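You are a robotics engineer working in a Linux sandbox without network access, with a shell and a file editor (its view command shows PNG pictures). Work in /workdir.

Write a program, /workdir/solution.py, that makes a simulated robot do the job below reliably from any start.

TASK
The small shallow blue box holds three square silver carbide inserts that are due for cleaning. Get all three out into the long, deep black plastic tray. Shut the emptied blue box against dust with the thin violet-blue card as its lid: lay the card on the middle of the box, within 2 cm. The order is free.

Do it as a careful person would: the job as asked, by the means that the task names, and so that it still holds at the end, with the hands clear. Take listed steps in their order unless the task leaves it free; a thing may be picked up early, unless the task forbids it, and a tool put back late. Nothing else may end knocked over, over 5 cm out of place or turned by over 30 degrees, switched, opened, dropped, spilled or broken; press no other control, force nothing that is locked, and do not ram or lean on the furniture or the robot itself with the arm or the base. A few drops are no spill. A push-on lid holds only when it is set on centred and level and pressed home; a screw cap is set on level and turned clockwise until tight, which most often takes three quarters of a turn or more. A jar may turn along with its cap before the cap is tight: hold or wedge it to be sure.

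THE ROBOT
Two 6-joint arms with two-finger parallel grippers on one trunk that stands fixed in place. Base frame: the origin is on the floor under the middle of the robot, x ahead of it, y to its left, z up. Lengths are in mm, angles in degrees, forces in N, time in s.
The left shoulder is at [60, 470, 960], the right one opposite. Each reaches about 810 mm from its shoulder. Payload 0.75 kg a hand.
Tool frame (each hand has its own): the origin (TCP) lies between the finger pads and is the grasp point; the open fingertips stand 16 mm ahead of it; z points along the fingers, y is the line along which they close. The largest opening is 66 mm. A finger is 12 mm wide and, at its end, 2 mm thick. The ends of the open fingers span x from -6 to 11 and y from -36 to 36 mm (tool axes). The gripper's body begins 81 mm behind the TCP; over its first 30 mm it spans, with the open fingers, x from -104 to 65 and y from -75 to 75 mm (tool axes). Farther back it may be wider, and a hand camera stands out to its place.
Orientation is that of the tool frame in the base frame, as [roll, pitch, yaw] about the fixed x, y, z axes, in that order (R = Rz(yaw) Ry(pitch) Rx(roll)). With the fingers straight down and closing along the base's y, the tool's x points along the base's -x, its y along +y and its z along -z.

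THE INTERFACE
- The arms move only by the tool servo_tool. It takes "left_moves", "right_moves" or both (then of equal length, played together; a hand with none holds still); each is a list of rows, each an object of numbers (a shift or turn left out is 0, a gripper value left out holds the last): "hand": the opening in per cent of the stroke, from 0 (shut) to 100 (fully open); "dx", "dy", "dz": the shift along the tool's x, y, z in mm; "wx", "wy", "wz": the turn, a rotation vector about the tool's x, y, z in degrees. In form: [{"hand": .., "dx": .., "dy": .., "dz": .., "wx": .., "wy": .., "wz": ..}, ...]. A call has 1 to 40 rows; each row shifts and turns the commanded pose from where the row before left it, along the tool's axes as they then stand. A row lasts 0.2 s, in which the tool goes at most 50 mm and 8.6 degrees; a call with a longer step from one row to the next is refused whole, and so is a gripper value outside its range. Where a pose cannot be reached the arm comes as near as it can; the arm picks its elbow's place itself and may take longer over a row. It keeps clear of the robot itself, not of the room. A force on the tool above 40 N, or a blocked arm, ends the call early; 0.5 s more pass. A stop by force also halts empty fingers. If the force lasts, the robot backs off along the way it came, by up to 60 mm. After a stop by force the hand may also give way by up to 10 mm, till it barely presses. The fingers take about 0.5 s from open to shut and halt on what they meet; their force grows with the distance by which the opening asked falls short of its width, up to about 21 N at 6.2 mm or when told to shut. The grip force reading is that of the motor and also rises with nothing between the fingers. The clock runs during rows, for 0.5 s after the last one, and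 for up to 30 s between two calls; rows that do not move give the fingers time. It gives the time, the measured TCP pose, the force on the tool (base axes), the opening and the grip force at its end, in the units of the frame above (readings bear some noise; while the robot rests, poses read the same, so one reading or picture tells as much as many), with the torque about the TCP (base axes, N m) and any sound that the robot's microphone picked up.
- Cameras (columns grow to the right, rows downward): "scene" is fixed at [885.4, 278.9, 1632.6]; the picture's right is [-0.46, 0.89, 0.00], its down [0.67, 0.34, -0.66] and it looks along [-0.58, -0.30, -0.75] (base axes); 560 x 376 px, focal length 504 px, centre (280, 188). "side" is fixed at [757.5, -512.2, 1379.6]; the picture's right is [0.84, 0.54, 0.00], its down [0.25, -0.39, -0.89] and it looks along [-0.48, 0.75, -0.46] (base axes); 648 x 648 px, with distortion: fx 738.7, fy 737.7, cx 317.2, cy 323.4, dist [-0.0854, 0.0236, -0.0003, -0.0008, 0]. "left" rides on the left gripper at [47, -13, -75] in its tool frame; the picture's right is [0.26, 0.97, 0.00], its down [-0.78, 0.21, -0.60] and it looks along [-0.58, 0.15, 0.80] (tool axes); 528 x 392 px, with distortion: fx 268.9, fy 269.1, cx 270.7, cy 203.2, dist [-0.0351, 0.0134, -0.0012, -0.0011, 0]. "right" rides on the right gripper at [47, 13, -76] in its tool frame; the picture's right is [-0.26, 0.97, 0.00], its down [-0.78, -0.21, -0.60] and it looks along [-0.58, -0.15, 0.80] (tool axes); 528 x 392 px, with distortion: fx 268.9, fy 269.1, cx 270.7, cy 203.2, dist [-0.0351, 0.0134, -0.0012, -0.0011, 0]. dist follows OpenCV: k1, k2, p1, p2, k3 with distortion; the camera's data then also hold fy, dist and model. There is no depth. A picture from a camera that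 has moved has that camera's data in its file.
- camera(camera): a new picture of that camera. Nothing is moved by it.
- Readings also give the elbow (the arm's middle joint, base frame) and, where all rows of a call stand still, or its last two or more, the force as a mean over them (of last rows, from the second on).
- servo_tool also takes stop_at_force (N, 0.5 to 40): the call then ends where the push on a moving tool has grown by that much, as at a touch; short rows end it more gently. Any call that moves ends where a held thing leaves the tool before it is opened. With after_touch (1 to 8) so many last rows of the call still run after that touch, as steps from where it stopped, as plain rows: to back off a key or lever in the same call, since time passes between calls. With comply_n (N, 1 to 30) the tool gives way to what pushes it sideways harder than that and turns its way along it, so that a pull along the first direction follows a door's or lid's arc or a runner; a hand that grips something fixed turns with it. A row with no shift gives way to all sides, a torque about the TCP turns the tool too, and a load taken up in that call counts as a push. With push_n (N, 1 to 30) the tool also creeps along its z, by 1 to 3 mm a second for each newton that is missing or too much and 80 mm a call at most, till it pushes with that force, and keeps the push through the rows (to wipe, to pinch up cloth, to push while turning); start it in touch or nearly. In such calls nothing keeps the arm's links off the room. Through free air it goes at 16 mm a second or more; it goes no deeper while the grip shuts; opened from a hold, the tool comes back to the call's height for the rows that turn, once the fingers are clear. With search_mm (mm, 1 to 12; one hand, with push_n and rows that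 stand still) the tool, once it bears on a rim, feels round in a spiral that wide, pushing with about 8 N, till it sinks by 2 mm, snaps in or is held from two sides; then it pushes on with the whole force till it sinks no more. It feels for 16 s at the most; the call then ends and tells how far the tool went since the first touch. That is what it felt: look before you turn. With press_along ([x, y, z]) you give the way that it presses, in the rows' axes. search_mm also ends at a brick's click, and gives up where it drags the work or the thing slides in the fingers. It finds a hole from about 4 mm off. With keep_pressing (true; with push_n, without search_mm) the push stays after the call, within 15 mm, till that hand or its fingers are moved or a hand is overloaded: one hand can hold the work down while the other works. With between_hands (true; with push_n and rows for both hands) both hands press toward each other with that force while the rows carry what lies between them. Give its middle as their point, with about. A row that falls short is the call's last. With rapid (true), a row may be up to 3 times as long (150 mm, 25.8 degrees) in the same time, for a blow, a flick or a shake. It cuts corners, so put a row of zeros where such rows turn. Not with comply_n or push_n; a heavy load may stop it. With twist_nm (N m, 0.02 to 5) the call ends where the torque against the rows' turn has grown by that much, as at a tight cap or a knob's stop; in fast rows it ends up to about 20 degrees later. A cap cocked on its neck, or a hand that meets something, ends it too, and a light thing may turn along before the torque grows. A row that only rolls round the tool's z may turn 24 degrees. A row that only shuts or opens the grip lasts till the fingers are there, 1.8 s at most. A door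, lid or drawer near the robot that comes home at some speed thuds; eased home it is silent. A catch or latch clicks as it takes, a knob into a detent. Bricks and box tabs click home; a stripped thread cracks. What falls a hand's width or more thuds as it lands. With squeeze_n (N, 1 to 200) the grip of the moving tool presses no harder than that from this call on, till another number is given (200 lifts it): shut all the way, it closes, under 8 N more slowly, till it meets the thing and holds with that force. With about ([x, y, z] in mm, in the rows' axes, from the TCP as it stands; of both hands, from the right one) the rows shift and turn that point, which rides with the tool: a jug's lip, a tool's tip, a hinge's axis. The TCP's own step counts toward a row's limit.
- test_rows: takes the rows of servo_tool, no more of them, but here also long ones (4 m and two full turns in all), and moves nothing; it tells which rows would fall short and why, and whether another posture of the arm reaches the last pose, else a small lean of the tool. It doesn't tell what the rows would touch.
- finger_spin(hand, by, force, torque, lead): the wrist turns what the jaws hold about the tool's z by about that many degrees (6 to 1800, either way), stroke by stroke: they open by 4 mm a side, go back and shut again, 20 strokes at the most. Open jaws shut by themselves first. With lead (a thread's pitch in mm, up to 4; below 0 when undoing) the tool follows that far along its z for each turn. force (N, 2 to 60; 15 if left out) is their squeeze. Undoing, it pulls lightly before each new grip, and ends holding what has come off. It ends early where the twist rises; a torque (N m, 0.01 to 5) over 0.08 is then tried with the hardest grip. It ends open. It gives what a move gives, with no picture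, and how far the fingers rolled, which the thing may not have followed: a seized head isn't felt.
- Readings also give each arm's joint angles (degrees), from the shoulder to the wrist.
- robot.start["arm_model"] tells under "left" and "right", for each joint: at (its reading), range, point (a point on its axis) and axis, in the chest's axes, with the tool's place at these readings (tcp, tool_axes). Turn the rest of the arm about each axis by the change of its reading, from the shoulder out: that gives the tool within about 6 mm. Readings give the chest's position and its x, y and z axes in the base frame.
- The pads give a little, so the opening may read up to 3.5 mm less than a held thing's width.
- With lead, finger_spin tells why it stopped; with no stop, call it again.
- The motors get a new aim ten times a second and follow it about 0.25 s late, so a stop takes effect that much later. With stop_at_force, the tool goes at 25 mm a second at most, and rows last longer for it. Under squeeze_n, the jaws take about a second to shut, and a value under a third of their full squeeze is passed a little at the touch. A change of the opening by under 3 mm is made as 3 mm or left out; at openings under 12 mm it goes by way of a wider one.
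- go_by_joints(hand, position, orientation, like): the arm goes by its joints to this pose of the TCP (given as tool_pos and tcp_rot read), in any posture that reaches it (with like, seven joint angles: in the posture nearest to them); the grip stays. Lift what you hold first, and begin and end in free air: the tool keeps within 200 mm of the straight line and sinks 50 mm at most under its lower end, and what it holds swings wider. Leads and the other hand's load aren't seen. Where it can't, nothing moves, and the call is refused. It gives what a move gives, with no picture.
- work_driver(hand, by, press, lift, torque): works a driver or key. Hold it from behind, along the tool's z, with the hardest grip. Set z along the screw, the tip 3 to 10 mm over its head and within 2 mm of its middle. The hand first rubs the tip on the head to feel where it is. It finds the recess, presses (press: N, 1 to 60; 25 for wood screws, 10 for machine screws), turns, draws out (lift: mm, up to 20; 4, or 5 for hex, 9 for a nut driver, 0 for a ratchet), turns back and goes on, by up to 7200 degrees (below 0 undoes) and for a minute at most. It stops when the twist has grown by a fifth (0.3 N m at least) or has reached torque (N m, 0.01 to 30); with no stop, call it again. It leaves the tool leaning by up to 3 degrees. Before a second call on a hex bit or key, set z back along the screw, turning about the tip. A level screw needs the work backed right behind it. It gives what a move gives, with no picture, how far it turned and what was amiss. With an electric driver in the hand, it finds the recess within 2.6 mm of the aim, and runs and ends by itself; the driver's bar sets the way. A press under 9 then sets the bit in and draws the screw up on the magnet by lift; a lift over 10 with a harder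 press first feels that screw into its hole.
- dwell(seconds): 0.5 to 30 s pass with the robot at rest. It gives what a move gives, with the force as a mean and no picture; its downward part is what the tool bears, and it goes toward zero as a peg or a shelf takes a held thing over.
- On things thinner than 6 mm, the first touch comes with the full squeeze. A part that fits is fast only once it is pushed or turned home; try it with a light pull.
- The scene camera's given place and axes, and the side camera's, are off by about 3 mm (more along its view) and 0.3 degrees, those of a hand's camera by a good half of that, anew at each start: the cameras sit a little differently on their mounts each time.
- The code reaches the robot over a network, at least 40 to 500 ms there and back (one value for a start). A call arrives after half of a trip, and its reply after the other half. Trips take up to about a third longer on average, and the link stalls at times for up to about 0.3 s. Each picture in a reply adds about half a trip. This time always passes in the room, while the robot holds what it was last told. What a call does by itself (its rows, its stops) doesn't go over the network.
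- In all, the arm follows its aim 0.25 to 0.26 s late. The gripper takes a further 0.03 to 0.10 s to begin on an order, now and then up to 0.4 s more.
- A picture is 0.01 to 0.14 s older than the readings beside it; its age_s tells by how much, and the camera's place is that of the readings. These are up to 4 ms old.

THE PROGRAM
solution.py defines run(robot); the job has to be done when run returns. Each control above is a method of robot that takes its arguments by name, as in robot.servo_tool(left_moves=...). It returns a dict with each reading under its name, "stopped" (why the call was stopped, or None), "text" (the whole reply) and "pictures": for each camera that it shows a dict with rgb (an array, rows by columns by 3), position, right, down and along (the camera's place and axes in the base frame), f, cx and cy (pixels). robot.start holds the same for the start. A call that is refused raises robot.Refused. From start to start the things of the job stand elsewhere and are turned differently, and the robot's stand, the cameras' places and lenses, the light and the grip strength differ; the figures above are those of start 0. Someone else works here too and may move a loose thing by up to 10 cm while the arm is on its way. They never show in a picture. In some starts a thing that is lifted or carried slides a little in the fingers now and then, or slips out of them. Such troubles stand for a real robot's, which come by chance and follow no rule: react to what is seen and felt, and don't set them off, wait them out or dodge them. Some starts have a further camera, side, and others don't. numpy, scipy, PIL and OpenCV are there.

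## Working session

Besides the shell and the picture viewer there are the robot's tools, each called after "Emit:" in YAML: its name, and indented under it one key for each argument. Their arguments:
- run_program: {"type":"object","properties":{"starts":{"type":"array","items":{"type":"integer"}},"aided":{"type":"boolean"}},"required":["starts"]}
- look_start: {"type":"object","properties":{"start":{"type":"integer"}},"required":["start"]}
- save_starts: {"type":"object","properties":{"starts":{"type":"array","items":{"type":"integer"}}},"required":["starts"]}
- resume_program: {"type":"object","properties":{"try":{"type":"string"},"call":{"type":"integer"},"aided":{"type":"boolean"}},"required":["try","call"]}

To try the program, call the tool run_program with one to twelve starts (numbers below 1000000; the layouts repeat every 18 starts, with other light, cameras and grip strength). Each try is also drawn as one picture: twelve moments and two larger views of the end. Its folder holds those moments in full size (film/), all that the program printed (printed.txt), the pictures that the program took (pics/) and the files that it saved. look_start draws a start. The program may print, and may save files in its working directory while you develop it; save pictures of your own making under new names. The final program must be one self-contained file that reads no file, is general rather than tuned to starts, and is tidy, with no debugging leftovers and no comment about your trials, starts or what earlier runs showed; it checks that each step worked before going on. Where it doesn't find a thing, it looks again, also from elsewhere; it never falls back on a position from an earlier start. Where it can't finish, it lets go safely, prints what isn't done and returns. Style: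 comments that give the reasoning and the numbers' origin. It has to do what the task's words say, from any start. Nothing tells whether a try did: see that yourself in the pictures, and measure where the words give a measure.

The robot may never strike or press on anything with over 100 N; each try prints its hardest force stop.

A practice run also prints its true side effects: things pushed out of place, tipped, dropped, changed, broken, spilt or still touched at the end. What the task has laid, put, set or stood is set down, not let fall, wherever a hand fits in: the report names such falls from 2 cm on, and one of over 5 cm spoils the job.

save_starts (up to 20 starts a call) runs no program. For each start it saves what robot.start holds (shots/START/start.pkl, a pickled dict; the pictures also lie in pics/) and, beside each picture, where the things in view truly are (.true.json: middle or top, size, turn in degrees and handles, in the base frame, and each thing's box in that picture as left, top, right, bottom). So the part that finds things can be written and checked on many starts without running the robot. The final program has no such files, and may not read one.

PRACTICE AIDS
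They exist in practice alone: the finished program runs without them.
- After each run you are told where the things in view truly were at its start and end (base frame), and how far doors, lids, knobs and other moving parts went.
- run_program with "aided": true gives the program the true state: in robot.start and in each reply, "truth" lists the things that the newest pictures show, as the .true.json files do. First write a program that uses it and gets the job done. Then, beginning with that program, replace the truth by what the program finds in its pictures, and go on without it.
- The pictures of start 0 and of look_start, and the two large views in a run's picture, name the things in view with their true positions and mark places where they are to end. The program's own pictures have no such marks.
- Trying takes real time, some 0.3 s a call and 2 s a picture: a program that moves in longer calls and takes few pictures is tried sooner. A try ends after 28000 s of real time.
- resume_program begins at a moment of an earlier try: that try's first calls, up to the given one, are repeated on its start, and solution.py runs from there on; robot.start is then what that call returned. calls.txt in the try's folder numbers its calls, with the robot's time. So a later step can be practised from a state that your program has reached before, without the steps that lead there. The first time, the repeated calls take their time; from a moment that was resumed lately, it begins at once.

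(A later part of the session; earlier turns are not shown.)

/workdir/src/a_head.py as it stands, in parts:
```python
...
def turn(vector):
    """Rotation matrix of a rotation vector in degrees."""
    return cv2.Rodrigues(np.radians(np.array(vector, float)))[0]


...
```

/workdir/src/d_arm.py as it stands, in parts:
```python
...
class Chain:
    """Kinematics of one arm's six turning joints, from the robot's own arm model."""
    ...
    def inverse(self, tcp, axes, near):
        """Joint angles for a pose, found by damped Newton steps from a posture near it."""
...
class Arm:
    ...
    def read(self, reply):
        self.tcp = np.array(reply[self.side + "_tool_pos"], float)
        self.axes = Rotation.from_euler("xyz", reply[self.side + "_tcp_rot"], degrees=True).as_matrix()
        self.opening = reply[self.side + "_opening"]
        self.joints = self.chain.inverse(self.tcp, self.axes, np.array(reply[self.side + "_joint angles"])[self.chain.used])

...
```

```bash
cd /workdir && cat dev/exp4.py dev/wrap.py dev/tl.py dev/tv1.py dev/mont.py; ls runs dev shots
```

```text
def run(robot):
    L=Arm(robot,'left'); R=Arm(robot,'right')
    vs=[View(robot.start['pictures'][c]) for c in ('scene','side') if c in robot.start['pictures']]
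    box=locate(vs,BOX,(450,0),380,880); tray=locate(vs,TRAY,(450,0),380,880)
    R.go(Pose([260,-380,1120],180),10)
    L.go(Pose(box.foot+UP*120,-90),opening=50)
    def see():
        nonlocal box
        v=L.look(); b=L.level_by(v,locate([v],BOX,box.foot,30,box.foot[2])); box=b
        ins=find_inserts(v,box.foot,50,box.foot[2]+BOX_FLOOR,3)
        p=L.pose(); dbg(b,round(b.score,2),'skew',turn_of(L.skew),'tip',p.tip,round(p.yaw,1),p.tilt,'op',L.opening,[(i.foot[:2],round(wrap(i.yaw,90),1),round(i.score,2)) for i in ins])
        return ins
    ins=see()
    for k in range(3):
        t=min(ins,key=lambda i:i.foot[1]) if k!=1 else max(ins,key=lambda i:i.foot[1])
        off=np.array([0,1.5 if k==1 else 0,0])
        lean=(0,10,20)[k]
        def plan(t):
            yaw=-90+wrap(t.yaw,90); return Pose(t.foot+off+UP*TIP_HALF_WIDTH*np.sin(np.radians(lean)),yaw,lean*heading(yaw-90))
        for h in (30,6):
            for a in range(3):
                L.go(plan(t).shifted(UP*h),0.8 if h<10 else 2,60,24)
                ins=see(); t=min(ins,key=lambda i:np.linalg.norm(i.foot-t.foot))
                e=L.pose().tip-plan(t).tip; dbg('   err',e,'lead',L.lead.ravel())
                if np.linalg.norm(e[:2])<(1.0 if h<10 else 2): break
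        dbg('touch',L.touch(plan(t).tip[2],12)); see()
        L.grip(0,squeeze_n=10); see()
        p=L.pose()
        L.go(p.shifted(UP*25),4,40); see()
        L.go(p.at_height(880+90),4,100)
        d=Pose([tray.foot[0],tray.foot[1]+30*k,880+90],-90)
        L.go(d,3); v=L.look(False); dbg('tray',locate([v],TRAY,tray.foot,60,box.foot[2]),'op',L.opening)
        L.go(d.at_height(box.foot[2]+14),2,60)
        dbg('touch',L.touch(box.foot[2]+8,16),L.pose().tip,L.pose().tilt); L.look(False)
        L.grip(22); L.go(L.pose().at_height(880+95),4,60); L.look(False)
        L.go(Pose(box.foot+UP*95,-90),opening=30)
        ins=see()


# ---- development wrapper
import pickle, traceback
np.set_printoptions(suppress=True, linewidth=200, precision=1)
LOG = []
class Spy:
    def __init__(self, robot):
        self._r = robot; self.start = robot.start; self.Refused = robot.Refused; LOG.append(('start', None, robot.start))
    def __getattr__(self, name):
        f = getattr(self._r, name)
        def call(**k):
            r = f(**k)
            LOG.append(('servo', (k.get('left_moves') or k.get('right_moves'), k), r) if name == 'servo_tool' else (name, k.get('camera'), r))
            if r.get('stopped'): print('   STOPPED', len(LOG) - 1, r['stopped'])
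            snd = [l for l in r['text'].split('\n') if 'sound' in l or 'heard' in l]
            if snd: print('   SOUND', len(LOG) - 1, snd)
            return r
        return call
def dbg(*a): print('[%d]' % (len(LOG) - 1), *a)
_run = run
def run(robot):
    try:
        _run(Spy(robot))
    finally:
        pickle.dump(LOG, open('log.pkl', 'wb'))
import pickle,sys
exec(''.join(open('src/'+f).read() for f in ('a_head.py','b_vision.py','c_finger.py','d_arm.py')))
np.set_printoptions(suppress=True,linewidth=220,precision=2)
log=pickle.load(open(sys.argv[1]+'/log.pkl','rb')); side=sys.argv[2]
sel=set()
for a in sys.argv[3:]:
    lo,_,hi=a.partition('-'); sel|=set(range(int(lo),int(hi or lo)+1))
st=log[0][2]; K=Chain(st,side); rpy=lambda v:Rotation.from_euler('xyz',v,degrees=True).as_matrix()
cp=np.array(st[side+'_tool_pos']); cR=rpy(st[side+'_tcp_rot'])
for i,(n,a,r) in enumerate(log):
    if n!='servo' or side+'_moves' not in a[1]: continue
    for row in a[0]:
        cp=cp+cR@np.array([row.get(k,0) for k in('dx','dy','dz')]); cR=cR@turn([row.get(k,0) for k in('wx','wy','wz')])
    q=np.array(r[side+'_joint angles'])[K.used]; p=np.array(r[side+'_tool_pos']); R=rpy(r[side+'_tcp_rot'])
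    if r['stopped']: cp,cR=p,R
    if i not in sel: continue
    qm=K.inverse(p,R,q); qc=K.inverse(cp,cR,q)
    print(i,len(a[0]),p,'q',qm[[1,2,4]],'lag',qc-qm,'F',np.round(r.get(side+'_mean force',r[side+'_ft_force']),1),r[side+'_opening'],r[side+'_grip_force'],r['stopped'] or '')
import pickle,json,time,sys,glob
exec(open('src/a_head.py').read()+open('src/b_vision.py').read())
np.set_printoptions(suppress=True,linewidth=200,precision=1)
N={'insert tray':BOX,'diamond hone card':CARD,'green wet grinder trough':TRAY}
for s in sorted(int(p.split('/')[1]) for p in glob.glob('shots/*')):
    d=pickle.load(open(f'shots/{s}/start.pkl','rb')); T={t['name']:t for t in json.load(open(f'shots/{s}/pics/000_scene.true.json'))['things']}
    t0=time.time(); out=[]
    for cams in (['scene'],['scene','side']):
        vs=[View(d['pictures'][c]) for c in cams if c in d['pictures']]
        for n,k in N.items():
            th=locate(vs,k,(450,0),380,880)
            out.append('%s %4.0f %4.0f %3.0f s%.2f'%(k.name[0],*(th.foot-T[n]['centre'])[:2],wrap(th.yaw-T[n]['yaw']-(90 if k is TRAY else 0),180),th.score))
    print('%3d'%s,' | '.join(out),'%.1fs'%(time.time()-t0))
import sys,cv2,numpy as np
def mont(files,out,cols=3,size=None):
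    ims=[cv2.imread(f) if isinstance(f,str) else f for f in files]
    h,w=size or ims[0].shape[:2]
    o=[]
    for f,im in zip(files,ims):
        s=min(h/im.shape[0],w/im.shape[1]); im=cv2.resize(im,None,fx=s,fy=s,interpolation=cv2.INTER_AREA if s<1 else cv2.INTER_CUBIC)
        c=np.zeros((h,w,3),np.uint8); c[:im.shape[0],:im.shape[1]]=im[:h,:w]
        if isinstance(f,str): cv2.putText(c,f.split('/')[-1][:-4],(5,18),0,0.55,(0,255,255),1)
        o.append(c)
    while len(o)%cols: o.append(np.zeros_like(o[0]))
    cv2.imwrite(out,np.vstack([np.hstack(o[i:i+cols]) for i in range(0,len(o),cols)]))
if __name__=='__main__':
    mont(sys.argv[3:],sys.argv[1],int(sys.argv[2]))
dev:
base.py
exp1.py
exp2.py
exp3.py
exp4.py
kin.py
mont.py
t1.py
t2.py
t3.py
t4.py
tl.py
tv1.py
tv2.py
wrap.py

runs:
002_start1
003_start0
004_start1
005_start1

shots:
0
1
10
11
12
13
14
15
16
17
2
3
4
5
6
7
8
9
```

```bash
cd /workdir && python3 dev/tv1.py; cat shots/0/pics/000_scene.true.json | head -c 3500; ls runs/005_start1 runs/005_start1/pics; nproc
```

```text
  0 b   -2   -0  -2 s0.53 | c   -4   -3   0 s0.59 | t   -3    1   0 s0.93 | b   -2   -0  -2 s0.64 | c   -2   -3  -2 s0.64 | t    1   -2   0 s0.85 1.4s
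  1 b    4    2  -2 s0.56 | c    3    0   0 s0.60 | t    3    1   0 s0.93 | b   -0    2  -2 s0.66 | c   -1    0   0 s0.69 | t   -0    1   0 s0.87 1.3s
  2 b    6    6  -2 s0.54 | c    5    4   0 s0.57 | t    3    4   0 s0.65 | b    2    2  -2 s0.60 | c    3    2  -2 s0.59 | t   -4    4  -2 s0.64 1.4s
  3 b    4    6   2 s0.25 | c    1    2   0 s0.57 | t   -1    1  -0 s0.84 | b    2    6   2 s0.65 | c    1    3  -2 s0.64 | t   -1    5  -0 s0.79 1.4s
  4 b   -2    2  -2 s0.53 | c   -2    0   0 s0.57 | t   -6   -1   0 s0.89 | b   -0   -0   2 s0.69 | c   -1    0   2 s0.74 | t   -2   -1   0 s0.80 1.4s
  5 b    4   -6   2 s0.54 | c    4   -8  -2 s0.38 | t    2   -8   0 s0.74 | b   -0   -2   2 s0.69 | c   -1   -3  -2 s0.62 | t   -1    3   0 s0.80 1.3s
  6 b   -0    4  -2 s0.53 | c   -2    0   0 s0.57 | t   -3    8  -2 s0.65 | b    2    4  -2 s0.69 | c   -2    0  -2 s0.60 | t    0    5  -2 s0.67 1.4s
  7 b   -0    4  -2 s0.50 | c    2    7   0 s0.56 | t   -0    4  -2 s0.79 | b    2    4  -2 s0.68 | c    2    5   0 s0.70 | t   -0   -3  -2 s0.77 1.4s
  8 b   -0   -0  -2 s0.54 | c    0    2  -2 s0.59 | t    1   -2   0 s0.93 | b   -0    2   2 s0.64 | c   -2    2   0 s0.73 | t   -3   -2  -2 s0.89 1.4s
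  9 b    2    4  -2 s0.58 | c    4    5   0 s0.59 | t   11    5   2 s0.56 | b    2    4  -2 s0.73 | c    2    3   0 s0.72 | t    0    5   0 s0.71 1.4s
 10 b    2   -0  -2 s0.31 | c    2    1   0 s0.40 | t    0    1  -2 s0.87 | b    4   -0  -2 s0.65 | c    2    1   0 s0.66 | t    0    1  -2 s0.80 1.5s
 11 b    6   -0   2 s0.56 | c    5   -1   0 s0.56 | t    4   -3   2 s0.85 | b   -2    2   2 s0.61 | c   -5    1   2 s0.49 | t   -3    1   2 s0.82 1.5s
 12 b    2    2  -2 s0.56 | c    2   -1   0 s0.60 | t    0    1   0 s0.87 | b    2    2  -2 s0.67 | c   -0    1  -2 s0.73 | t   -3    4   0 s0.78 1.5s
 13 b    4    6  -2 s0.57 | c    5    8   0 s0.57 | t    4    6  -1 s0.86 | b    2    4  -2 s0.71 | c    1    3  -2 s0.70 | t    4    3  -1 s0.83 1.5s
 14 b    6   -2  -2 s0.51 | c    3   -1   0 s0.54 | t   -1   -1  -2 s0.79 | b    6   -0  -2 s0.65 | c    5   -1   2 s0.72 | t    2    2  -1 s0.74 1.5s
 15 b   -2    2   2 s0.53 | c    1    6   4 s0.13 | t    0    1  -2 s0.85 | b   -2   -0   2 s0.66 | c   -2   -1  -2 s0.62 | t   -3    1  -2 s0.79 1.4s
 16 b    2   -4  -2 s0.52 | c    2   -4   0 s0.57 | t   -3   -6  -2 s0.65 | b    2    2   2 s0.61 | c    2   -0  -2 s0.59 | t    1    1  -2 s0.60 1.4s
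 17 b    2   -2   2 s0.55 | c    2   -1   2 s0.47 | t    2   -6  -0 s0.90 | b    2   -0  -2 s0.55 | c    4    8   0 s0.65 | t    2   -2  -0 s0.83 1.4s
{"time_s": 0.0, "things": [{"name": "carbide insert", "centre": [440.0, 6.0, 885.0], "size": [15.0, 15.0, 2.0], "yaw": -90.0, "tilt": 0, "foot_top_z": [884.0, 886.0], "box": [254, 237, 264, 246]}, {"name": "green wet grinder trough", "centre": [560.0, 30.0, 914.0], "size": [108.0, 250.0, 69.0], "yaw": 0.0, "tilt": 0, "foot_top_z": [880.0, 949.0], "box": [153, 229, 318, 359]}, {"name": "carbide insert", "centre": [445.0, 45.0, 885.0], "size": [15.0, 15.0, 2.0], "yaw": -90.0, "tilt": 0, "foot_top_z": [884.0, 886.0], "box": [271, 247, 283, 257]}, {"name": "carbide insert", "centre": [440.0, 30.0, 885.0], "size": [15.0, 15.0, 2.0], "yaw": -90.0, "tilt": 0, "foot_top_z": [884.0, 886.0], "box": [265, 242, 276, 251]}, {"name": "diamond hone card", "centre": [528.0, 228.0, 882.0], "size": [96.0, 54.0, 4.0], "yaw": -90.0, "tilt": 0, "foot_top_z": [880.0, 884.0], "box": [320, 310, 389, 365]}, {"name": "insert tray", "centre": [440.0, 30.0, 888.0], "size": [85.0, 60.0, 16.0], "yaw": -90.0, "tilt": 0, "foot_top_z": [880.0, 896.0], "box": [242, 224, 298, 269]}, {"name": "beech blank", "centre": [474.0, -230.0, 900.0], "size": [120.0, 60.0, 40.0], "yaw": -85.0, "tilt": 0, "foot_top_z": [880.0, 920.0], "box": [102, 178, 178, 231]}, {"name": "wax tin lid", "centre": [604.0, -250.0, 916.0], "size": [88.0, 87.0, 10.0], "yaw": -90.0, "tilt": 0, "foot_top_z": [911.0, 921.0], "box": [56, 224, 110, 268]}, {"name": "wax tin", "centre": [604.0, -250.0, 899.0], "size": [89.0, 89.0, 38.0], "yaw": -90.0, "tilt": 0, "foot_top_z": [880.0, 918.0], "box": [62, 238, 115, 278]}]}runs/005_start1:
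calls.txt
film
film.png
log.pkl
pics
printed.txt
solution.py

runs/005_start1/pics:
000_left.json
000_left.png
000_right.json
000_right.png
000_scene.json
000_scene.png
000_side.json
000_side.png
004_left.json
004_left.png
007_left.json
007_left.png
011_left.json
011_left.png
013_left.json
013_left.png
018_left.json
018_left.png
022_left.json
022_left.png
024_left.json
024_left.png
026_left.json
026_left.png
030_left.json
030_left.png
039_left.json
039_left.png
042_left.json
042_left.png
045_left.json
045_left.png
052_left.json
052_left.png
056_left.json
056_left.png
063_left.json
063_left.png
066_left.json
066_left.png
069_left.json
069_left.png
071_left.json
071_left.png
075_left.json
075_left.png
078_left.json
078_left.png
083_left.json
083_left.png
086_left.json
086_left.png
088_left.json
088_left.png
090_left.json
090_left.png
094_left.json
094_left.png
100_left.json
100_left.png
102_left.json
102_left.png
105_left.json
105_left.png
2
```

View /workdir/runs/005_start1/film.png

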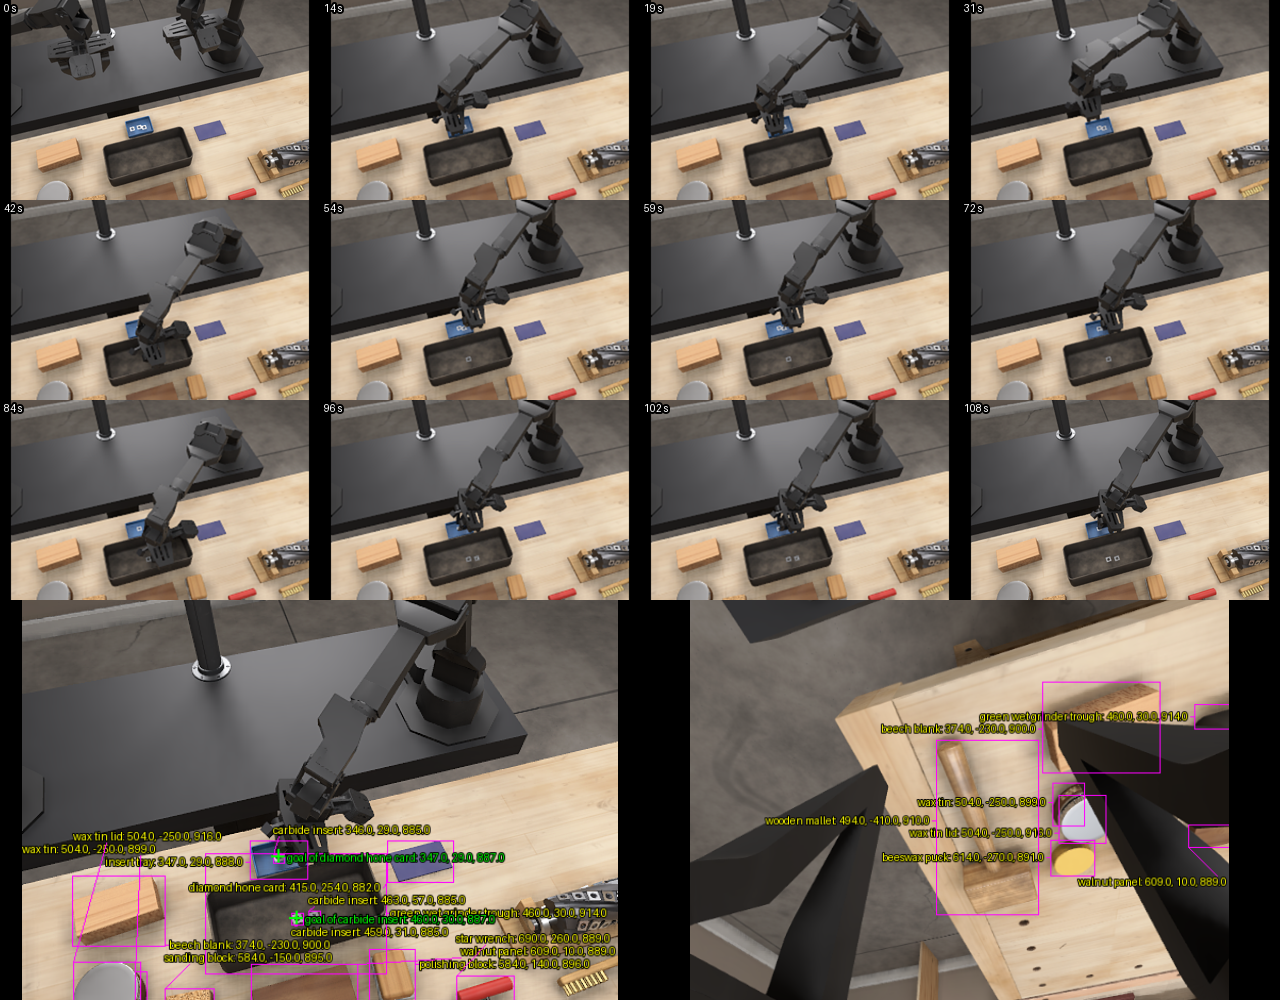

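```bash
cd /workdir && P=runs/005_start1/pics; python3 dev/mont.py /tmp/m.png 3 $P/004_left.png $P/007_left.png $P/018_left.png $P/024_left.png $P/030_left.png $P/039_left.png $P/042_left.png $P/075_left.png $P/078_left.png $P/086_left.png $P/090_left.png $P/102_left.png; cat runs/005_start1/printed.txt | cut -c1-260
```

```text
[3] box at (337.2, 33.4, 881.2), turned 88.5 0.94 skew [ 2.1 -3.3  0. ] tip [341.1  32.2 999.9] -90.0 [ 2.3 -3.3  0. ] op 50.0 [(array([336.6,   9.4]), -1.4, np.float64(1.0)), (array([337.2,  33.7]), -1.5, np.float64(0.85)), (array([342.6,  49. ]), -0.9, np.fl
[6] box at (338.8, 34.6, 882.8), turned 89.5 0.51 skew [ 3.3 -3.7 -0. ] tip [337.5   8.9 914.4] -91.6 [ 1.3 -0.4  0. ] op 24.1 [(array([338.6,  10. ]), -0.5, np.float64(1.0)), (array([338.8,  35. ]), -0.2, np.float64(0.77)), (array([343.7,  50.2]), -0.2, np.fl
[6]    err [-1.1 -1.1 27.7] lead [-0.1 -2.  -0.1 -0.1 -0.5 -0.2  0.1  0.1  0.8  0.2  0.1  0.2]
[9] box at (339.1, 33.8, 883.2), turned 89.6 0.44 skew [ 3.  -3.4 -0. ] tip [338.5  10.6 892.1] -90.4 [-0.   0.5  0. ] op 24.1 [(array([343.9,  49.5]), 0.6, np.float64(0.68)), (array([338.8,  34.5]), 0.2, np.float64(0.72))]
[9]    err [ -0.2 -23.9   4.9] lead [-0.1 -2.2  0.1 -0.1 -0.4 -0.2  0.1  0.1  0.7  0.3 -0.1  0.2]
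[11] box at (338.7, 31.9, 883.0), turned 90.2 0.52 skew [ 2.3 -3.4 -0. ] tip [339.4  34.7 892.8] -89.9 [-0.7  0.   0. ] op 24.1 [(array([338.6,   8.1]), 0.2, np.float64(1.0))]
[11]    err [ 0.8 26.6  5.9] lead [-0.1 -2.2  0.1 -0.1 -0.4 -0.1  0.1  0.1  0.7  0.3 -0.1  0.2]
[15] box at (338.9, 33.9, 883.0), turned 90.0 0.45 skew [ 2.9 -3.9 -0. ] tip [338.6   8.2 892.9] -89.7 [ 0.6 -0.6  0. ] op 24.1 [(array([338.9,   9.7]), -0.0, np.float64(1.0)), (array([344. ,  49.6]), 0.1, np.float64(0.66)), (array([338.9,  34.7]), 0.3, np.flo
[15]    err [-0.3 -1.5  5.9] lead [-0.1 -2.2 -0.5  0.  -0.4 -0.1  0.2  0.4  0.7  0.4  0.4  0.3]
[17] touch True
[18] box at (338.8, 33.4, 882.8), turned 90.0 0.47 skew [ 2.8 -3.8 -0. ] tip [338.2   6.3 887.1] -89.7 [ 0.2 -0.3  0. ] op 24.1 [(array([343.9,  49.1]), 0.6, np.float64(0.67)), (array([338.8,  34.5]), 0.3, np.float64(0.72))]
[20] box at (343.4, 32.5, 883.1), turned 89.9 0.4 skew [ 2.7 -3.5 -0. ] tip [338.    5.3 887.4] -89.7 [ 0.1 -0.1  0. ] op 14.3 []
[22] box at (343.4, 33.7, 882.7), turned 89.5 0.46 skew [ 3.3 -3.5 -0. ] tip [337.7   5.9 913.2] -89.4 [ 0.8  0.1 -0. ] op 14.3 []
[25] tray tray at (462.0, 37.2, 882.7), turned 87.0 op 14.3
[31] touch True [459.1  31.9 888.3] [-4.2 -3.9  0. ]
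[37] box at (342.6, 31.8, 882.9), turned 89.1 0.91 skew [ 2.4 -3.5 -0. ] tip [343.8  32.8 979.8] -89.8 [-1.5 -0.6  0. ] op 30.3 [(array([341.7,  32.3]), -0.9, np.float64(0.86)), (array([347. ,  47.7]), -0.3, np.float64(0.86))]
[43] box at (344.2, 30.7, 884.0), turned 90.3 0.51 skew [ 2.6 -3.  -0. ] tip [347.   50.4 916.5] -90.5 [-9.5  0.8  0. ] op 24.1 [(array([343.1,  30.6]), 0.1, np.float64(1.0)), (array([348.1,  46.5]), -0.4, np.float64(1.0))]
[43]    err [-1.1  2.4 27.7] lead [ 0.  -2.1 -0.4 -0.  -0.4 -0.2  0.3  0.4  0.5  0.2  0.3  0.2]
[46] box at (344.3, 30.6, 883.9), turned 90.3 0.52 skew [ 2.6 -2.9 -0. ] tip [348.   47.7 920.3] -90.6 [-10.1   0.    0. ] op 24.1 [(array([343.2,  30.5]), 0.2, np.float64(1.0)), (array([348.2,  46.4]), -0.5, np.float64(0.95))]
[46]    err [-0.2 -0.2 31.5] lead [ 0.  -2.  -0.4 -0.  -0.2 -0.2  0.3  0.5  0.5  0.2  0.3  0.3]
[52] box at (344.7, 30.7, 884.0), turned 90.6 0.43 skew [ 2.5 -2.8 -0. ] tip [348.6  47.7 895.7] -90.5 [-10.2   0.1   0. ] op 24.1 [(array([343.6,  30.7]), 0.6, np.float64(1.0)), (array([348.5,  46.6]), 0.3, np.float64(0.94))]
[52]    err [ 0.1 -0.4  6.8] lead [ 0.1 -1.8 -0.5 -0.   0.  -0.2  0.3  0.5  0.4  0.2  0.3  0.3]
[54] touch True
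[55] box at (345.1, 30.2, 884.1), turned 90.7 0.42 skew [ 2.6 -2.8 -0. ] tip [348.8  46.  889.4] -90.4 [-10.4  -0.1   0. ] op 24.1 [(array([344. ,  30.2]), 0.7, np.float64(1.0))]
[57] box at (348.1, 29.8, 883.7), turned 90.7 0.39 skew [ 2.4 -2.7 -0. ] tip [347.7  45.4 889. ] -90.7 [-10.5   0.2   0. ] op 14.3 [(array([346.5,  30. ]), 0.7, np.float64(1.0))]
[59] box at (347.3, 30.1, 883.9), turned 90.5 0.48 skew [ 2.4 -2.9 -0. ] tip [348.   46.6 913.1] -90.4 [-10.2  -0.    0. ] op 14.3 [(array([345.7,  30.3]), 0.4, np.float64(1.0))]
[62] tray tray at (483.6, 105.6, 883.9), turned 67.0 op 13.9
[64] touch True [461.8  58.3 894.8] [-1.1 -0.9  0. ]
[71] box at (345.5, 31.4, 882.6), turned 89.0 0.88 skew [ 2.2 -3.5 -0. ] tip [346.5  32.  978.9] -90.1 [-0.2 -0.7  0. ] op 30.3 [(array([344.,  32.]), -1.0, np.float64(1.0))]
[73] box at (349.4, 30.5, 885.8), turned 90.7 0.66 skew [ 2.6 -2.7 -0. ] tip [345.   31.9 920. ] -91.0 [-19.7   0.7   0. ] op 24.1 [(array([347.8,  30.6]), 0.8, np.float64(0.8))]
[73]    err [-2.9  1.2 28.6] lead [ 0.  -1.8 -0.2 -0.2 -0.1 -0.1  0.3  0.3 -0.   0.2  0.5  0.1]
[75] box at (349.3, 30.5, 885.5), turned 90.8 0.66 skew [ 2.5 -2.6 -0. ] tip [347.   32.3 920.1] -89.5 [-19.5   0.2   0. ] op 24.1 [(array([347.8,  30.6]), 0.6, np.float64(1.0))]
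[75]    err [-0.8  1.7 28.9] lead [ 0.  -1.9 -0.2 -0.1 -0.4 -0.1  0.4  0.3 -0.   0.2  0.5  0.2]
[78] box at (350.0, 30.6, 885.2), turned 91.0 0.59 skew [ 2.6 -2.4 -0. ] tip [347.5  31.3 897.1] -89.6 [-19.8  -0.2   0. ] op 24.1 [(array([348.4,  30.7]), 1.0, np.float64(1.0))]
[78]    err [-0.9  0.6  6.2] lead [-0.  -1.9 -0.2  0.  -0.3  0.   0.3  0.4  0.   0.1  0.5  0.2]
[83] box at (349.9, 30.6, 885.4), turned 91.0 0.59 skew [ 2.6 -2.5 -0. ] tip [348.2  31.  896.5] -88.9 [-19.9  -0.3   0. ] op 24.1 [(array([348.4,  30.7]), 1.0, np.float64(1.0))]
[83]    err [-0.2  0.3  5.4] lead [ 0.  -1.9 -0.2  0.  -0.4  0.   0.2  0.4  0.1  0.1  0.3  0.3]
[84] touch True
[85] box at (349.8, 30.6, 885.5), turned 91.0 0.62 skew [ 2.6 -2.6 -0. ] tip [349.5  29.1 896.5] -89.0 [-20.6  -0.8   0. ] op 24.1 [(array([348.3,  30.8]), 0.9, np.float64(1.0))]
Traceback (most recent call last):
  File "solution.py", line 660, in run
    _run(Spy(robot))
    ~~~~^^^^^^^^^^^^
  File "solution.py", line 626, in run
    L.grip(0,squeeze_n=10); see()
                            ~~~^^
  File "solution.py", line 609, in see
    ins=find_inserts(v,box.foot,50,box.foot[2]+BOX_FLOOR,3)
                       ^^^^^^^^
AttributeError: 'NoneType' object has no attribute 'foot'
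```

View /tmp/m.png

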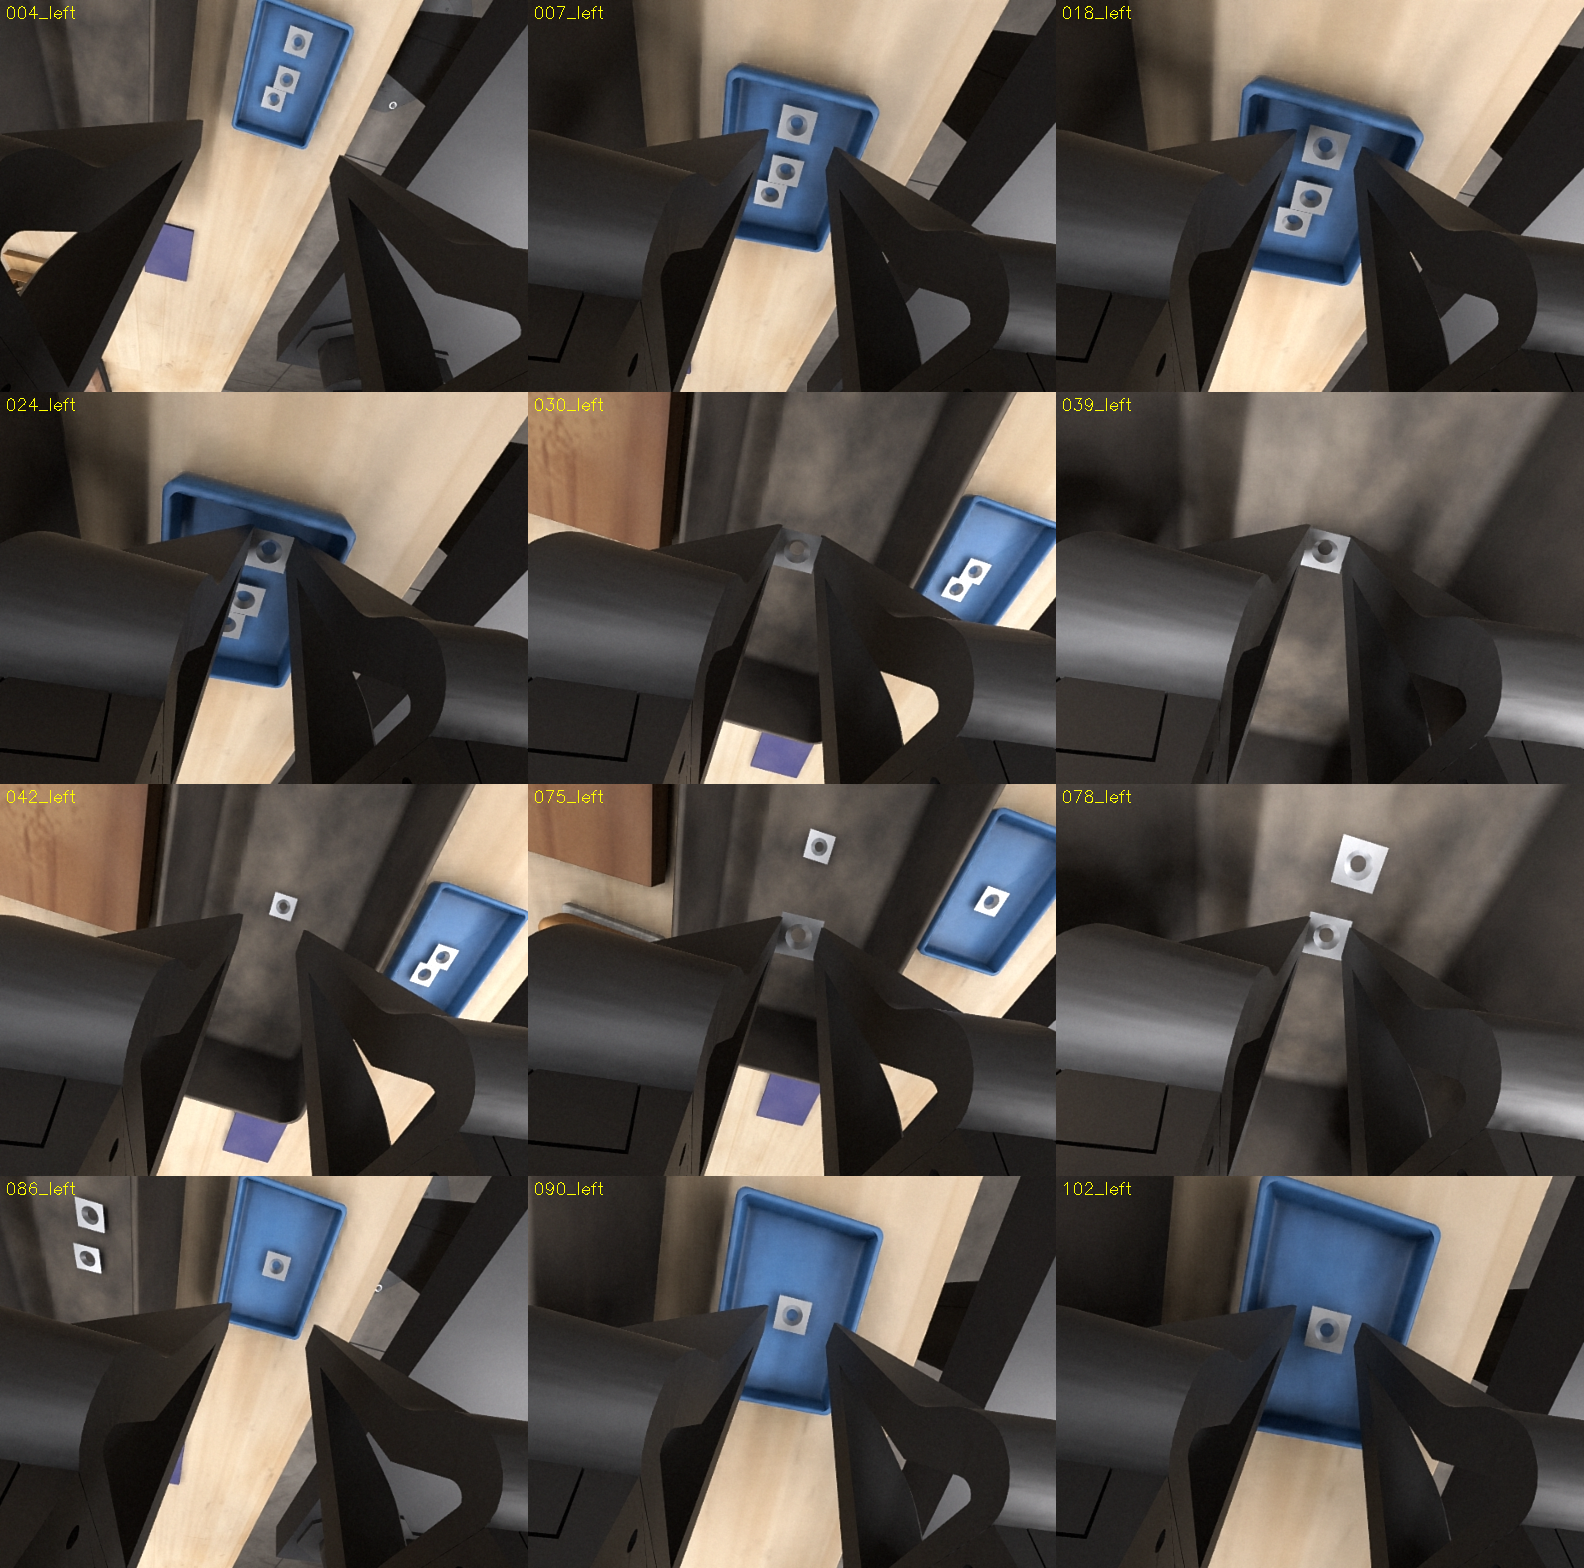

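```bash
cd /workdir && cat > dev/lay.py <<'E'
import json,glob,pickle,numpy as np
for s in range(18):
    T={}
    for f in glob.glob(f'shots/{s}/pics/*.true.json'):
        for t in json.load(open(f))['things']: T.setdefault(t['name']+str(t['centre']),t)
    g=lambda n:[t for t in T.values() if t['name']==n][0]
    b,t,c=g('insert tray'),g('green wet grinder trough'),g('diamond hone card')
    d=pickle.load(open(f'shots/{s}/start.pkl','rb'))
    sh=[np.round(np.array(d['arm_model'][k]['point'][1])+d['chest position']) for k in('left','right')]
    print(s,'box',b['centre'][:2],b['yaw'],'tray',t['centre'][:2],t['yaw'],'card',c['centre'][:2],c['yaw'],'sh',sh[0],sh[1], list(d['pictures']))
E
python3 dev/lay.py; python3 dev/tl.py runs/005_start1 left 14-40 | cut -c1-230; cat runs/005_start1/calls.txt | head -30 | cut -c1-200
```

```text
0 box [440.0, 30.0] -90.0 tray [560.0, 30.0] 0.0 card [528.0, 228.0] -90.0 sh [ 60. 470. 960.] [  60. -470.  960.] ['scene', 'right', 'left', 'side']
1 box [340.0, 30.0] -90.0 tray [460.0, 30.0] 0.0 card [415.0, 254.0] -90.0 sh [ 60. 470. 960.] [  60. -470.  960.] ['scene', 'right', 'left', 'side']
2 box [290.0, -120.0] -90.0 tray [410.0, -120.0] 0.0 card [249.0, -2.0] -90.0 sh [ 60. 470. 960.] [  60. -470.  960.] ['scene', 'right', 'left', 'side']
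3 box [390.0, -20.0] -90.0 tray [518.0, -24.0] 179.0 card [455.0, 177.0] -90.0 sh [ 60. 470. 960.] [  60. -470.  960.] ['scene', 'right', 'left', 'side']
4 box [340.0, 30.0] -90.0 tray [451.0, 133.0] 177.0 card [316.0, 207.0] -90.0 sh [ 60. 470. 960.] [  60. -470.  960.] ['scene', 'right', 'left', 'side']
5 box [440.0, 30.0] -90.0 tray [562.0, 111.0] -176.0 card [457.0, 178.0] -90.0 sh [ 60. 470. 960.] [  60. -470.  960.] ['scene', 'right', 'left', 'side']
6 box [390.0, -20.0] -90.0 tray [510.0, -20.0] 0.0 card [515.0, 173.0] -90.0 sh [ 60. 470. 960.] [  60. -470.  960.] ['scene', 'right', 'left', 'side']
7 box [340.0, -70.0] -90.0 tray [460.0, -70.0] 0.0 card [369.0, 154.0] -90.0 sh [ 60. 470. 960.] [  60. -470.  960.] ['scene', 'right', 'left', 'side']
8 box [340.0, -20.0] -90.0 tray [448.0, -39.0] -177.0 card [328.0, 175.0] -90.0 sh [ 60. 470. 960.] [  60. -470.  960.] ['scene', 'right', 'left', 'side']
9 box [390.0, 30.0] -90.0 tray [510.0, 30.0] 0.0 card [481.0, 255.0] -90.0 sh [ 60. 470. 960.] [  60. -470.  960.] ['scene', 'right', 'left', 'side']
10 box [390.0, -20.0] -90.0 tray [510.0, -20.0] 0.0 card [382.0, 107.0] -90.0 sh [ 60. 470. 960.] [  60. -470.  960.] ['scene', 'right', 'left', 'side']
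11 box [390.0, -20.0] -90.0 tray [510.0, -20.0] 0.0 card [355.0, 151.0] -90.0 sh [ 60. 470. 960.] [  60. -470.  960.] ['scene', 'right', 'left', 'side']
12 box [390.0, -70.0] -90.0 tray [510.0, -70.0] 0.0 card [537.0, 118.0] -90.0 sh [ 60. 470. 960.] [  60. -470.  960.] ['scene', 'right', 'left', 'side']
13 box [390.0, 30.0] -90.0 tray [510.0, 43.0] -2.0 card [399.0, 181.0] -90.0 sh [ 60. 470. 960.] [  60. -470.  960.] ['scene', 'right', 'left', 'side']
14 box [340.0, 30.0] -90.0 tray [461.0, 58.0] -2.0 card [303.0, 252.0] -90.0 sh [ 60. 470. 960.] [  60. -470.  960.] ['scene', 'right', 'left', 'side']
15 box [390.0, 30.0] -90.0 tray [510.0, 30.0] 0.0 card [521.0, 232.0] -90.0 sh [ 60. 470. 960.] [  60. -470.  960.] ['scene', 'right', 'left', 'side']
16 box [440.0, -20.0] -90.0 tray [560.0, -20.0] 0.0 card [553.0, 179.0] -90.0 sh [ 60. 470. 960.] [  60. -470.  960.] ['scene', 'right', 'left', 'side']
17 box [390.0, -20.0] -90.0 tray [490.0, -13.0] -178.0 card [515.0, 198.0] -90.0 sh [ 60. 470. 960.] [  60. -470.  960.] ['scene', 'right', 'left', 'side']
14 3 [338.4  10.9 908.9] q [40.13 58.09 81.59] lag [ 0.12  0.43 -0.55  0.47  0.43 -0.02] F [-8.5 14.4 -1.4] 24.1 0.1 
16 3 [338.1   9.2 903.2] q [40.69 58.19 80.95] lag [ 0.08  0.18  0.32  0.25 -0.2  -0.06] F [-2.7  4.8  3.1] 24.1 0.1 
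17 3 [338.1   9.1 903.1] q [40.65 58.29 80.81] lag [ 0.09  0.31  0.44  0.2  -0.38 -0.05] F [-7.2 11.6  3.3] 24.1 0.2 
19 4 [337.9   8.2 903.4] q [40.68 58.18 80.75] lag [ 0.01  0.28  0.55  0.23 -0.32 -0.14] F [-2.9  4.8  5.7] 14.3 8.6 
21 6 [337.7   8.6 929.2] q [39.92 54.58 85.26] lag [ 0.06 -2.23 -0.29  0.16  0.02  0.01] F [ 1.9 -2.3 -7.7] 14.3 8.6 
23 5 [337.4   7.6 985.1] q [39.44 44.78 94.68] lag [-0.09  0.47 -0.7   0.28  0.53  0.26] F [-13.2  19.8  -6.8] 14.3 8.5 
24 7 [459.   35.4 984.9] q [43.68 38.02 86.01] lag [ 0.04  0.06  0.02 -0.   -0.36 -0.09] F [-18.5  18.6  -5.9] 14.3 9.1 
26 9 [460.6  33.5 912. ] q [50.63 38.34 84.59] lag [ 0.19 -0.26  0.58 -0.11 -0.23 -0.12] F [-17.4  18.4  -3.2] 14.3 8.7 
27 3 [457.4  36.5 909.9] q [50.67 38.58 85.61] lag [ 0.14 -2.76  1.28  0.01 -0.56 -0.01] F [ 6.  -5.7 -3.1] 14.3 9.0 
28 3 [457.9  36.2 910.6] q [50.5  38.77 85.3 ] lag [ 0.15 -2.86  1.38  0.01 -0.92  0.  ] F [ 5.9 -5.7 -3.9] 14.3 8.5 
29 3 [458.1  35.9 904.5] q [50.62 39.71 84.23] lag [ 0.14 -2.99  1.63  0.02 -1.03 -0.12] F [ 24.1 -24.4   1.6] 14.3 9.1 
30 3 [458.1  35.9 904. ] q [50.43 40.18 83.82] lag [ 0.14 -2.79  1.53  0.03 -0.99 -0.13] F [ 24.  -24.4   2.4] 14.3 8.8 
31 3 [458.  36. 904.] q [50.19 40.64 83.45] lag [ 0.14 -2.53  1.42  0.03 -0.99 -0.14] F [ 23.5 -23.8   3.3] 14.3 9.1 
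33 4 [458.1  36.  904.3] q [50.21 40.54 83.53] lag [ 0.14 -2.56  1.52  0.03 -1.06 -0.14] F [ 22.3 -22.6   2.9] 22.4 0.1 
34 10 [457.4  38.  992. ] q [42.6  38.64 86.25] lag [ 0.07 -3.09  1.31  0.18 -1.07  0.18] F [ 0.6 -1.6 -7.6] 22.4 0.0 
36 6 [343.6  36.1 995.7] q [32.9  54.22 91.34] lag [ 0.12 -2.32  0.58  0.23  0.22 -0.08] F [ 15.  -20.8   2.8] 30.3 0.2 
38 8 [345.9  56.2 936.9] q [25.53 78.69 68.08] lag [-0.04 -1.69  0.14  0.34 -0.22 -0.37] F [ 12.9 -16.8   0.1] 24.1 0.0 
39 3 [346.   56.8 933.2] q [25.86 78.88 67.94] lag [ 0.09  0.56 -0.27  0.1   0.35 -0.01] F [ 0.2 -0.6  4.4] 24.1 0.2 
40 3 [346.   57.4 930.4] q [26.19 78.84 68.07] lag [ 0.22  0.52 -0.69 -0.04  0.48  0.24] F [-9.6 12.1 -1.3] 24.1 0.1 
1 3.7 s servo_tool
2 7.3 s servo_tool
3 7.5 s camera
4 10.4 s servo_tool
5 11.7 s servo_tool
6 11.8 s camera
7 13.5 s servo_tool
8 14.8 s servo_tool
9 14.9 s camera
10 16.7 s servo_tool
11 16.9 s camera
12 18.9 s servo_tool
13 20.2 s servo_tool
14 21.4 s servo_tool
15 21.6 s camera
16 23.1 s servo_tool
17 24.4 s servo_tool
18 24.5 s camera
19 27.0 s servo_tool
20 27.2 s camera
21 29.2 s servo_tool
22 29.4 s camera
23 31.2 s servo_tool
24 33.2 s servo_tool
25 33.4 s camera
26 36.0 s servo_tool
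27 37.2 s servo_tool
28 38.5 s servo_tool
29 39.7 s servo_tool
30 41.0 s servo_tool
```

```bash
cd /workdir && cat > dev/lags.py <<'E'
import pickle,sys
exec(''.join(open('src/'+f).read() for f in ('a_head.py','b_vision.py','c_finger.py','d_arm.py')))
np.set_printoptions(suppress=True,linewidth=220,precision=2)
import matplotlib; matplotlib.use('Agg'); import matplotlib.pyplot as plt
rpy=lambda v:Rotation.from_euler('xyz',v,degrees=True).as_matrix()
fig,ax=plt.subplots(2,3,figsize=(16,9))
for run in sys.argv[1:]:
  log=pickle.load(open(run+'/log.pkl','rb')); st=log[0][2]
  for side in ('left','right'):
    K=Chain(st,side); cp=np.array(st[side+'_tool_pos']); cR=rpy(st[side+'_tcp_rot']); last=None
    for i,(n,a,r) in enumerate(log):
        if n!='servo' or side+'_moves' not in a[1]: continue
        for row in a[1][side+'_moves']:
            cp=cp+cR@np.array([row.get(k,0) for k in('dx','dy','dz')]); cR=cR@turn([row.get(k,0) for k in('wx','wy','wz')])
        q=np.array(r[side+'_joint angles'])[K.used]; p=np.array(r[side+'_tool_pos']); R=rpy(r[side+'_tcp_rot'])
        if r['stopped']: cp,cR=p,R
        qm=K.inverse(p,R,q); qc=K.inverse(cp,cR,q)
        if last is not None:
            for j in range(6):
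                d=qm[j]-last[j]
                if abs(d)>0.5 and p[2]>908: ax.flat[j].plot(qm[2],qc[j]-qm[j],('^' if d>0 else 'v'),color=('r' if d>0 else 'b'),ms=5,mfc='none' if side=='right' else None)
        if '005' in run and 20<i<40: print(i,q,q-qm)
        last=qm
for j in range(6): ax.flat[j].set_title('joint %d lag vs elbow'%j); ax.flat[j].grid()
plt.savefig('/tmp/l.png')
E
python3 dev/lags.py runs/002_start1 runs/003_start0 runs/004_start1 runs/005_start1 2>&1 | tail -20; python3 - <<'E'
import pickle
log=pickle.load(open('/workdir/runs/005_start1/log.pkl','rb'))
print(log[27][2]['text']); print(log[0][2]['arm_model']['left'])
E
```

```text
Traceback (most recent call last):
  File "/workdir/dev/lags.py", line 4, in <module>
    import matplotlib; matplotlib.use('Agg'); import matplotlib.pyplot as plt
    ^^^^^^^^^^^^^^^^^
ModuleNotFoundError: No module named 'matplotlib'
t: 37.2
left_tool_pos: [457.4, 36.5, 909.9]
left_tcp_rot: [-180.0, -7.1, -89.7]
left_ft_force: [22.5, -22.9, 2.3]
left_mean force: [6.01, -5.69, -3.08]
left_wrist_torque: [0.27, 0.24, -0.05]
left_opening: 14.3
left_grip_force: 9.0
left_joint angles: [45.8, 50.7, 0.0, 38.5, 5.0, 85.7, 135.9]
left_elbow: [248.0, 277.1, 1104.0]
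right_tool_pos: [256.5, -384.8, 1140.2]
right_tcp_rot: [178.8, 1.1, -180.0]
right_ft_force: [2.7, 1.0, 1.5]
right_mean force: [2.47, 1.25, 0.92]
right_wrist_torque: [0.01, -0.08, -0.02]
right_opening: 66.0
right_grip_force: 0.1
right_joint angles: [22.8, -26.1, 0.0, 99.8, 0.8, 104.9, 22.9]
right_elbow: [-13.1, -499.9, 1255.9]
left joints allow a turn about the tool's z of: [310.0, -40.0]
chest position: [0.0, -0.2, 960.1]
chest axes: [[1.0, 0.0, 0.0], [0.0, 1.0, 0.0], [0.0, 0.0, 1.0]]
{'at': [49.08, -0.48, 0.0, 75.89, -0.01, 105.14, 48.97], 'range': [[-175.0, 175.0], [-104.0, 70.0], [0.0, 0.0], [2.0, 178.0], [-175.0, 175.0], [-105.0, 126.0], [-175.0, 175.0]], 'point': [[60.0, 470.0, -48.0], [60.0, 470.0, 0.0], [60.0, 470.0, 0.0], [97.4, 426.9, 300.5], [224.1, 280.6, 350.9], [287.5, 207.5, 376.1], [286.9, 208.3, 271.3]], 'axis': [[0.0, 0.0, -1.0], [0.7556, 0.655, 0.0], [0.0, 0.0, 0.0], [0.7556, 0.655, 0.0], [-0.6339, 0.7313, -0.2519], [0.7556, 0.655, 0.0001], [0.0062, -0.0073, 1.0]], 'slides': [False, False, False, False, False, False, False], 'tcp': [286.4, 209.0, 176.3], 'tool_axes': [[-1.0, 0.001, 0.0054], [0.0011, 1.0, 0.0073], [-0.0054, 0.0073, -1.0]]}
```

```bash
cd /workdir && cat > dev/lags.py <<'E'
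import pickle,sys
exec(''.join(open('src/'+f).read() for f in ('a_head.py','b_vision.py','c_finger.py','d_arm.py')))
np.set_printoptions(suppress=True,linewidth=220,precision=2)
rpy=lambda v:Rotation.from_euler('xyz',v,degrees=True).as_matrix()
W,H=500,420
img=np.full((2*H,3*W,3),255,np.uint8)
def px(j,x,y): return (int((j%3)*W+(x-20)/110*W),int((j//3)*H+H/2-y/3.5*H/2))
for j in range(6):
    for y in range(-3,4): cv2.line(img,px(j,22,y),px(j,128,y),(200,200,200) if y else (0,0,0)); cv2.putText(img,str(y),px(j,22,y),0,.4,(0,0,0))
    for x in range(30,130,10): cv2.putText(img,str(x),px(j,x,-3.3),0,.4,(0,0,0))
for run in sys.argv[1:]:
  log=pickle.load(open(run+'/log.pkl','rb')); st=log[0][2]
  for side in ('left','right'):
    K=Chain(st,side); cp=np.array(st[side+'_tool_pos']); cR=rpy(st[side+'_tcp_rot']); last=None
    for i,(n,a,r) in enumerate(log):
        if n!='servo' or side+'_moves' not in a[1]: continue
        for row in a[1][side+'_moves']:
            cp=cp+cR@np.array([row.get(k,0) for k in('dx','dy','dz')]); cR=cR@turn([row.get(k,0) for k in('wx','wy','wz')])
        q=np.array(r[side+'_joint angles'])[K.used]; p=np.array(r[side+'_tool_pos']); R=rpy(r[side+'_tcp_rot'])
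        if r['stopped']: cp,cR=p,R
        qm=K.inverse(p,R,q); qc=K.inverse(cp,cR,q)
        if last is not None:
            for j in range(6):
                d=qm[j]-last[j]
                if abs(d)>0.5 and p[2]>908: cv2.circle(img,px(j,qm[2],qc[j]-qm[j]),3,(0,0,255) if d>0 else (255,0,0),-1 if side=='left' else 1)
        last=qm
cv2.imwrite('/tmp/l.png',img)
E
python3 dev/lags.py runs/002_start1 runs/003_start0 runs/004_start1 runs/005_start1 2>&1 | tail -20
```

```text
(no output)
```

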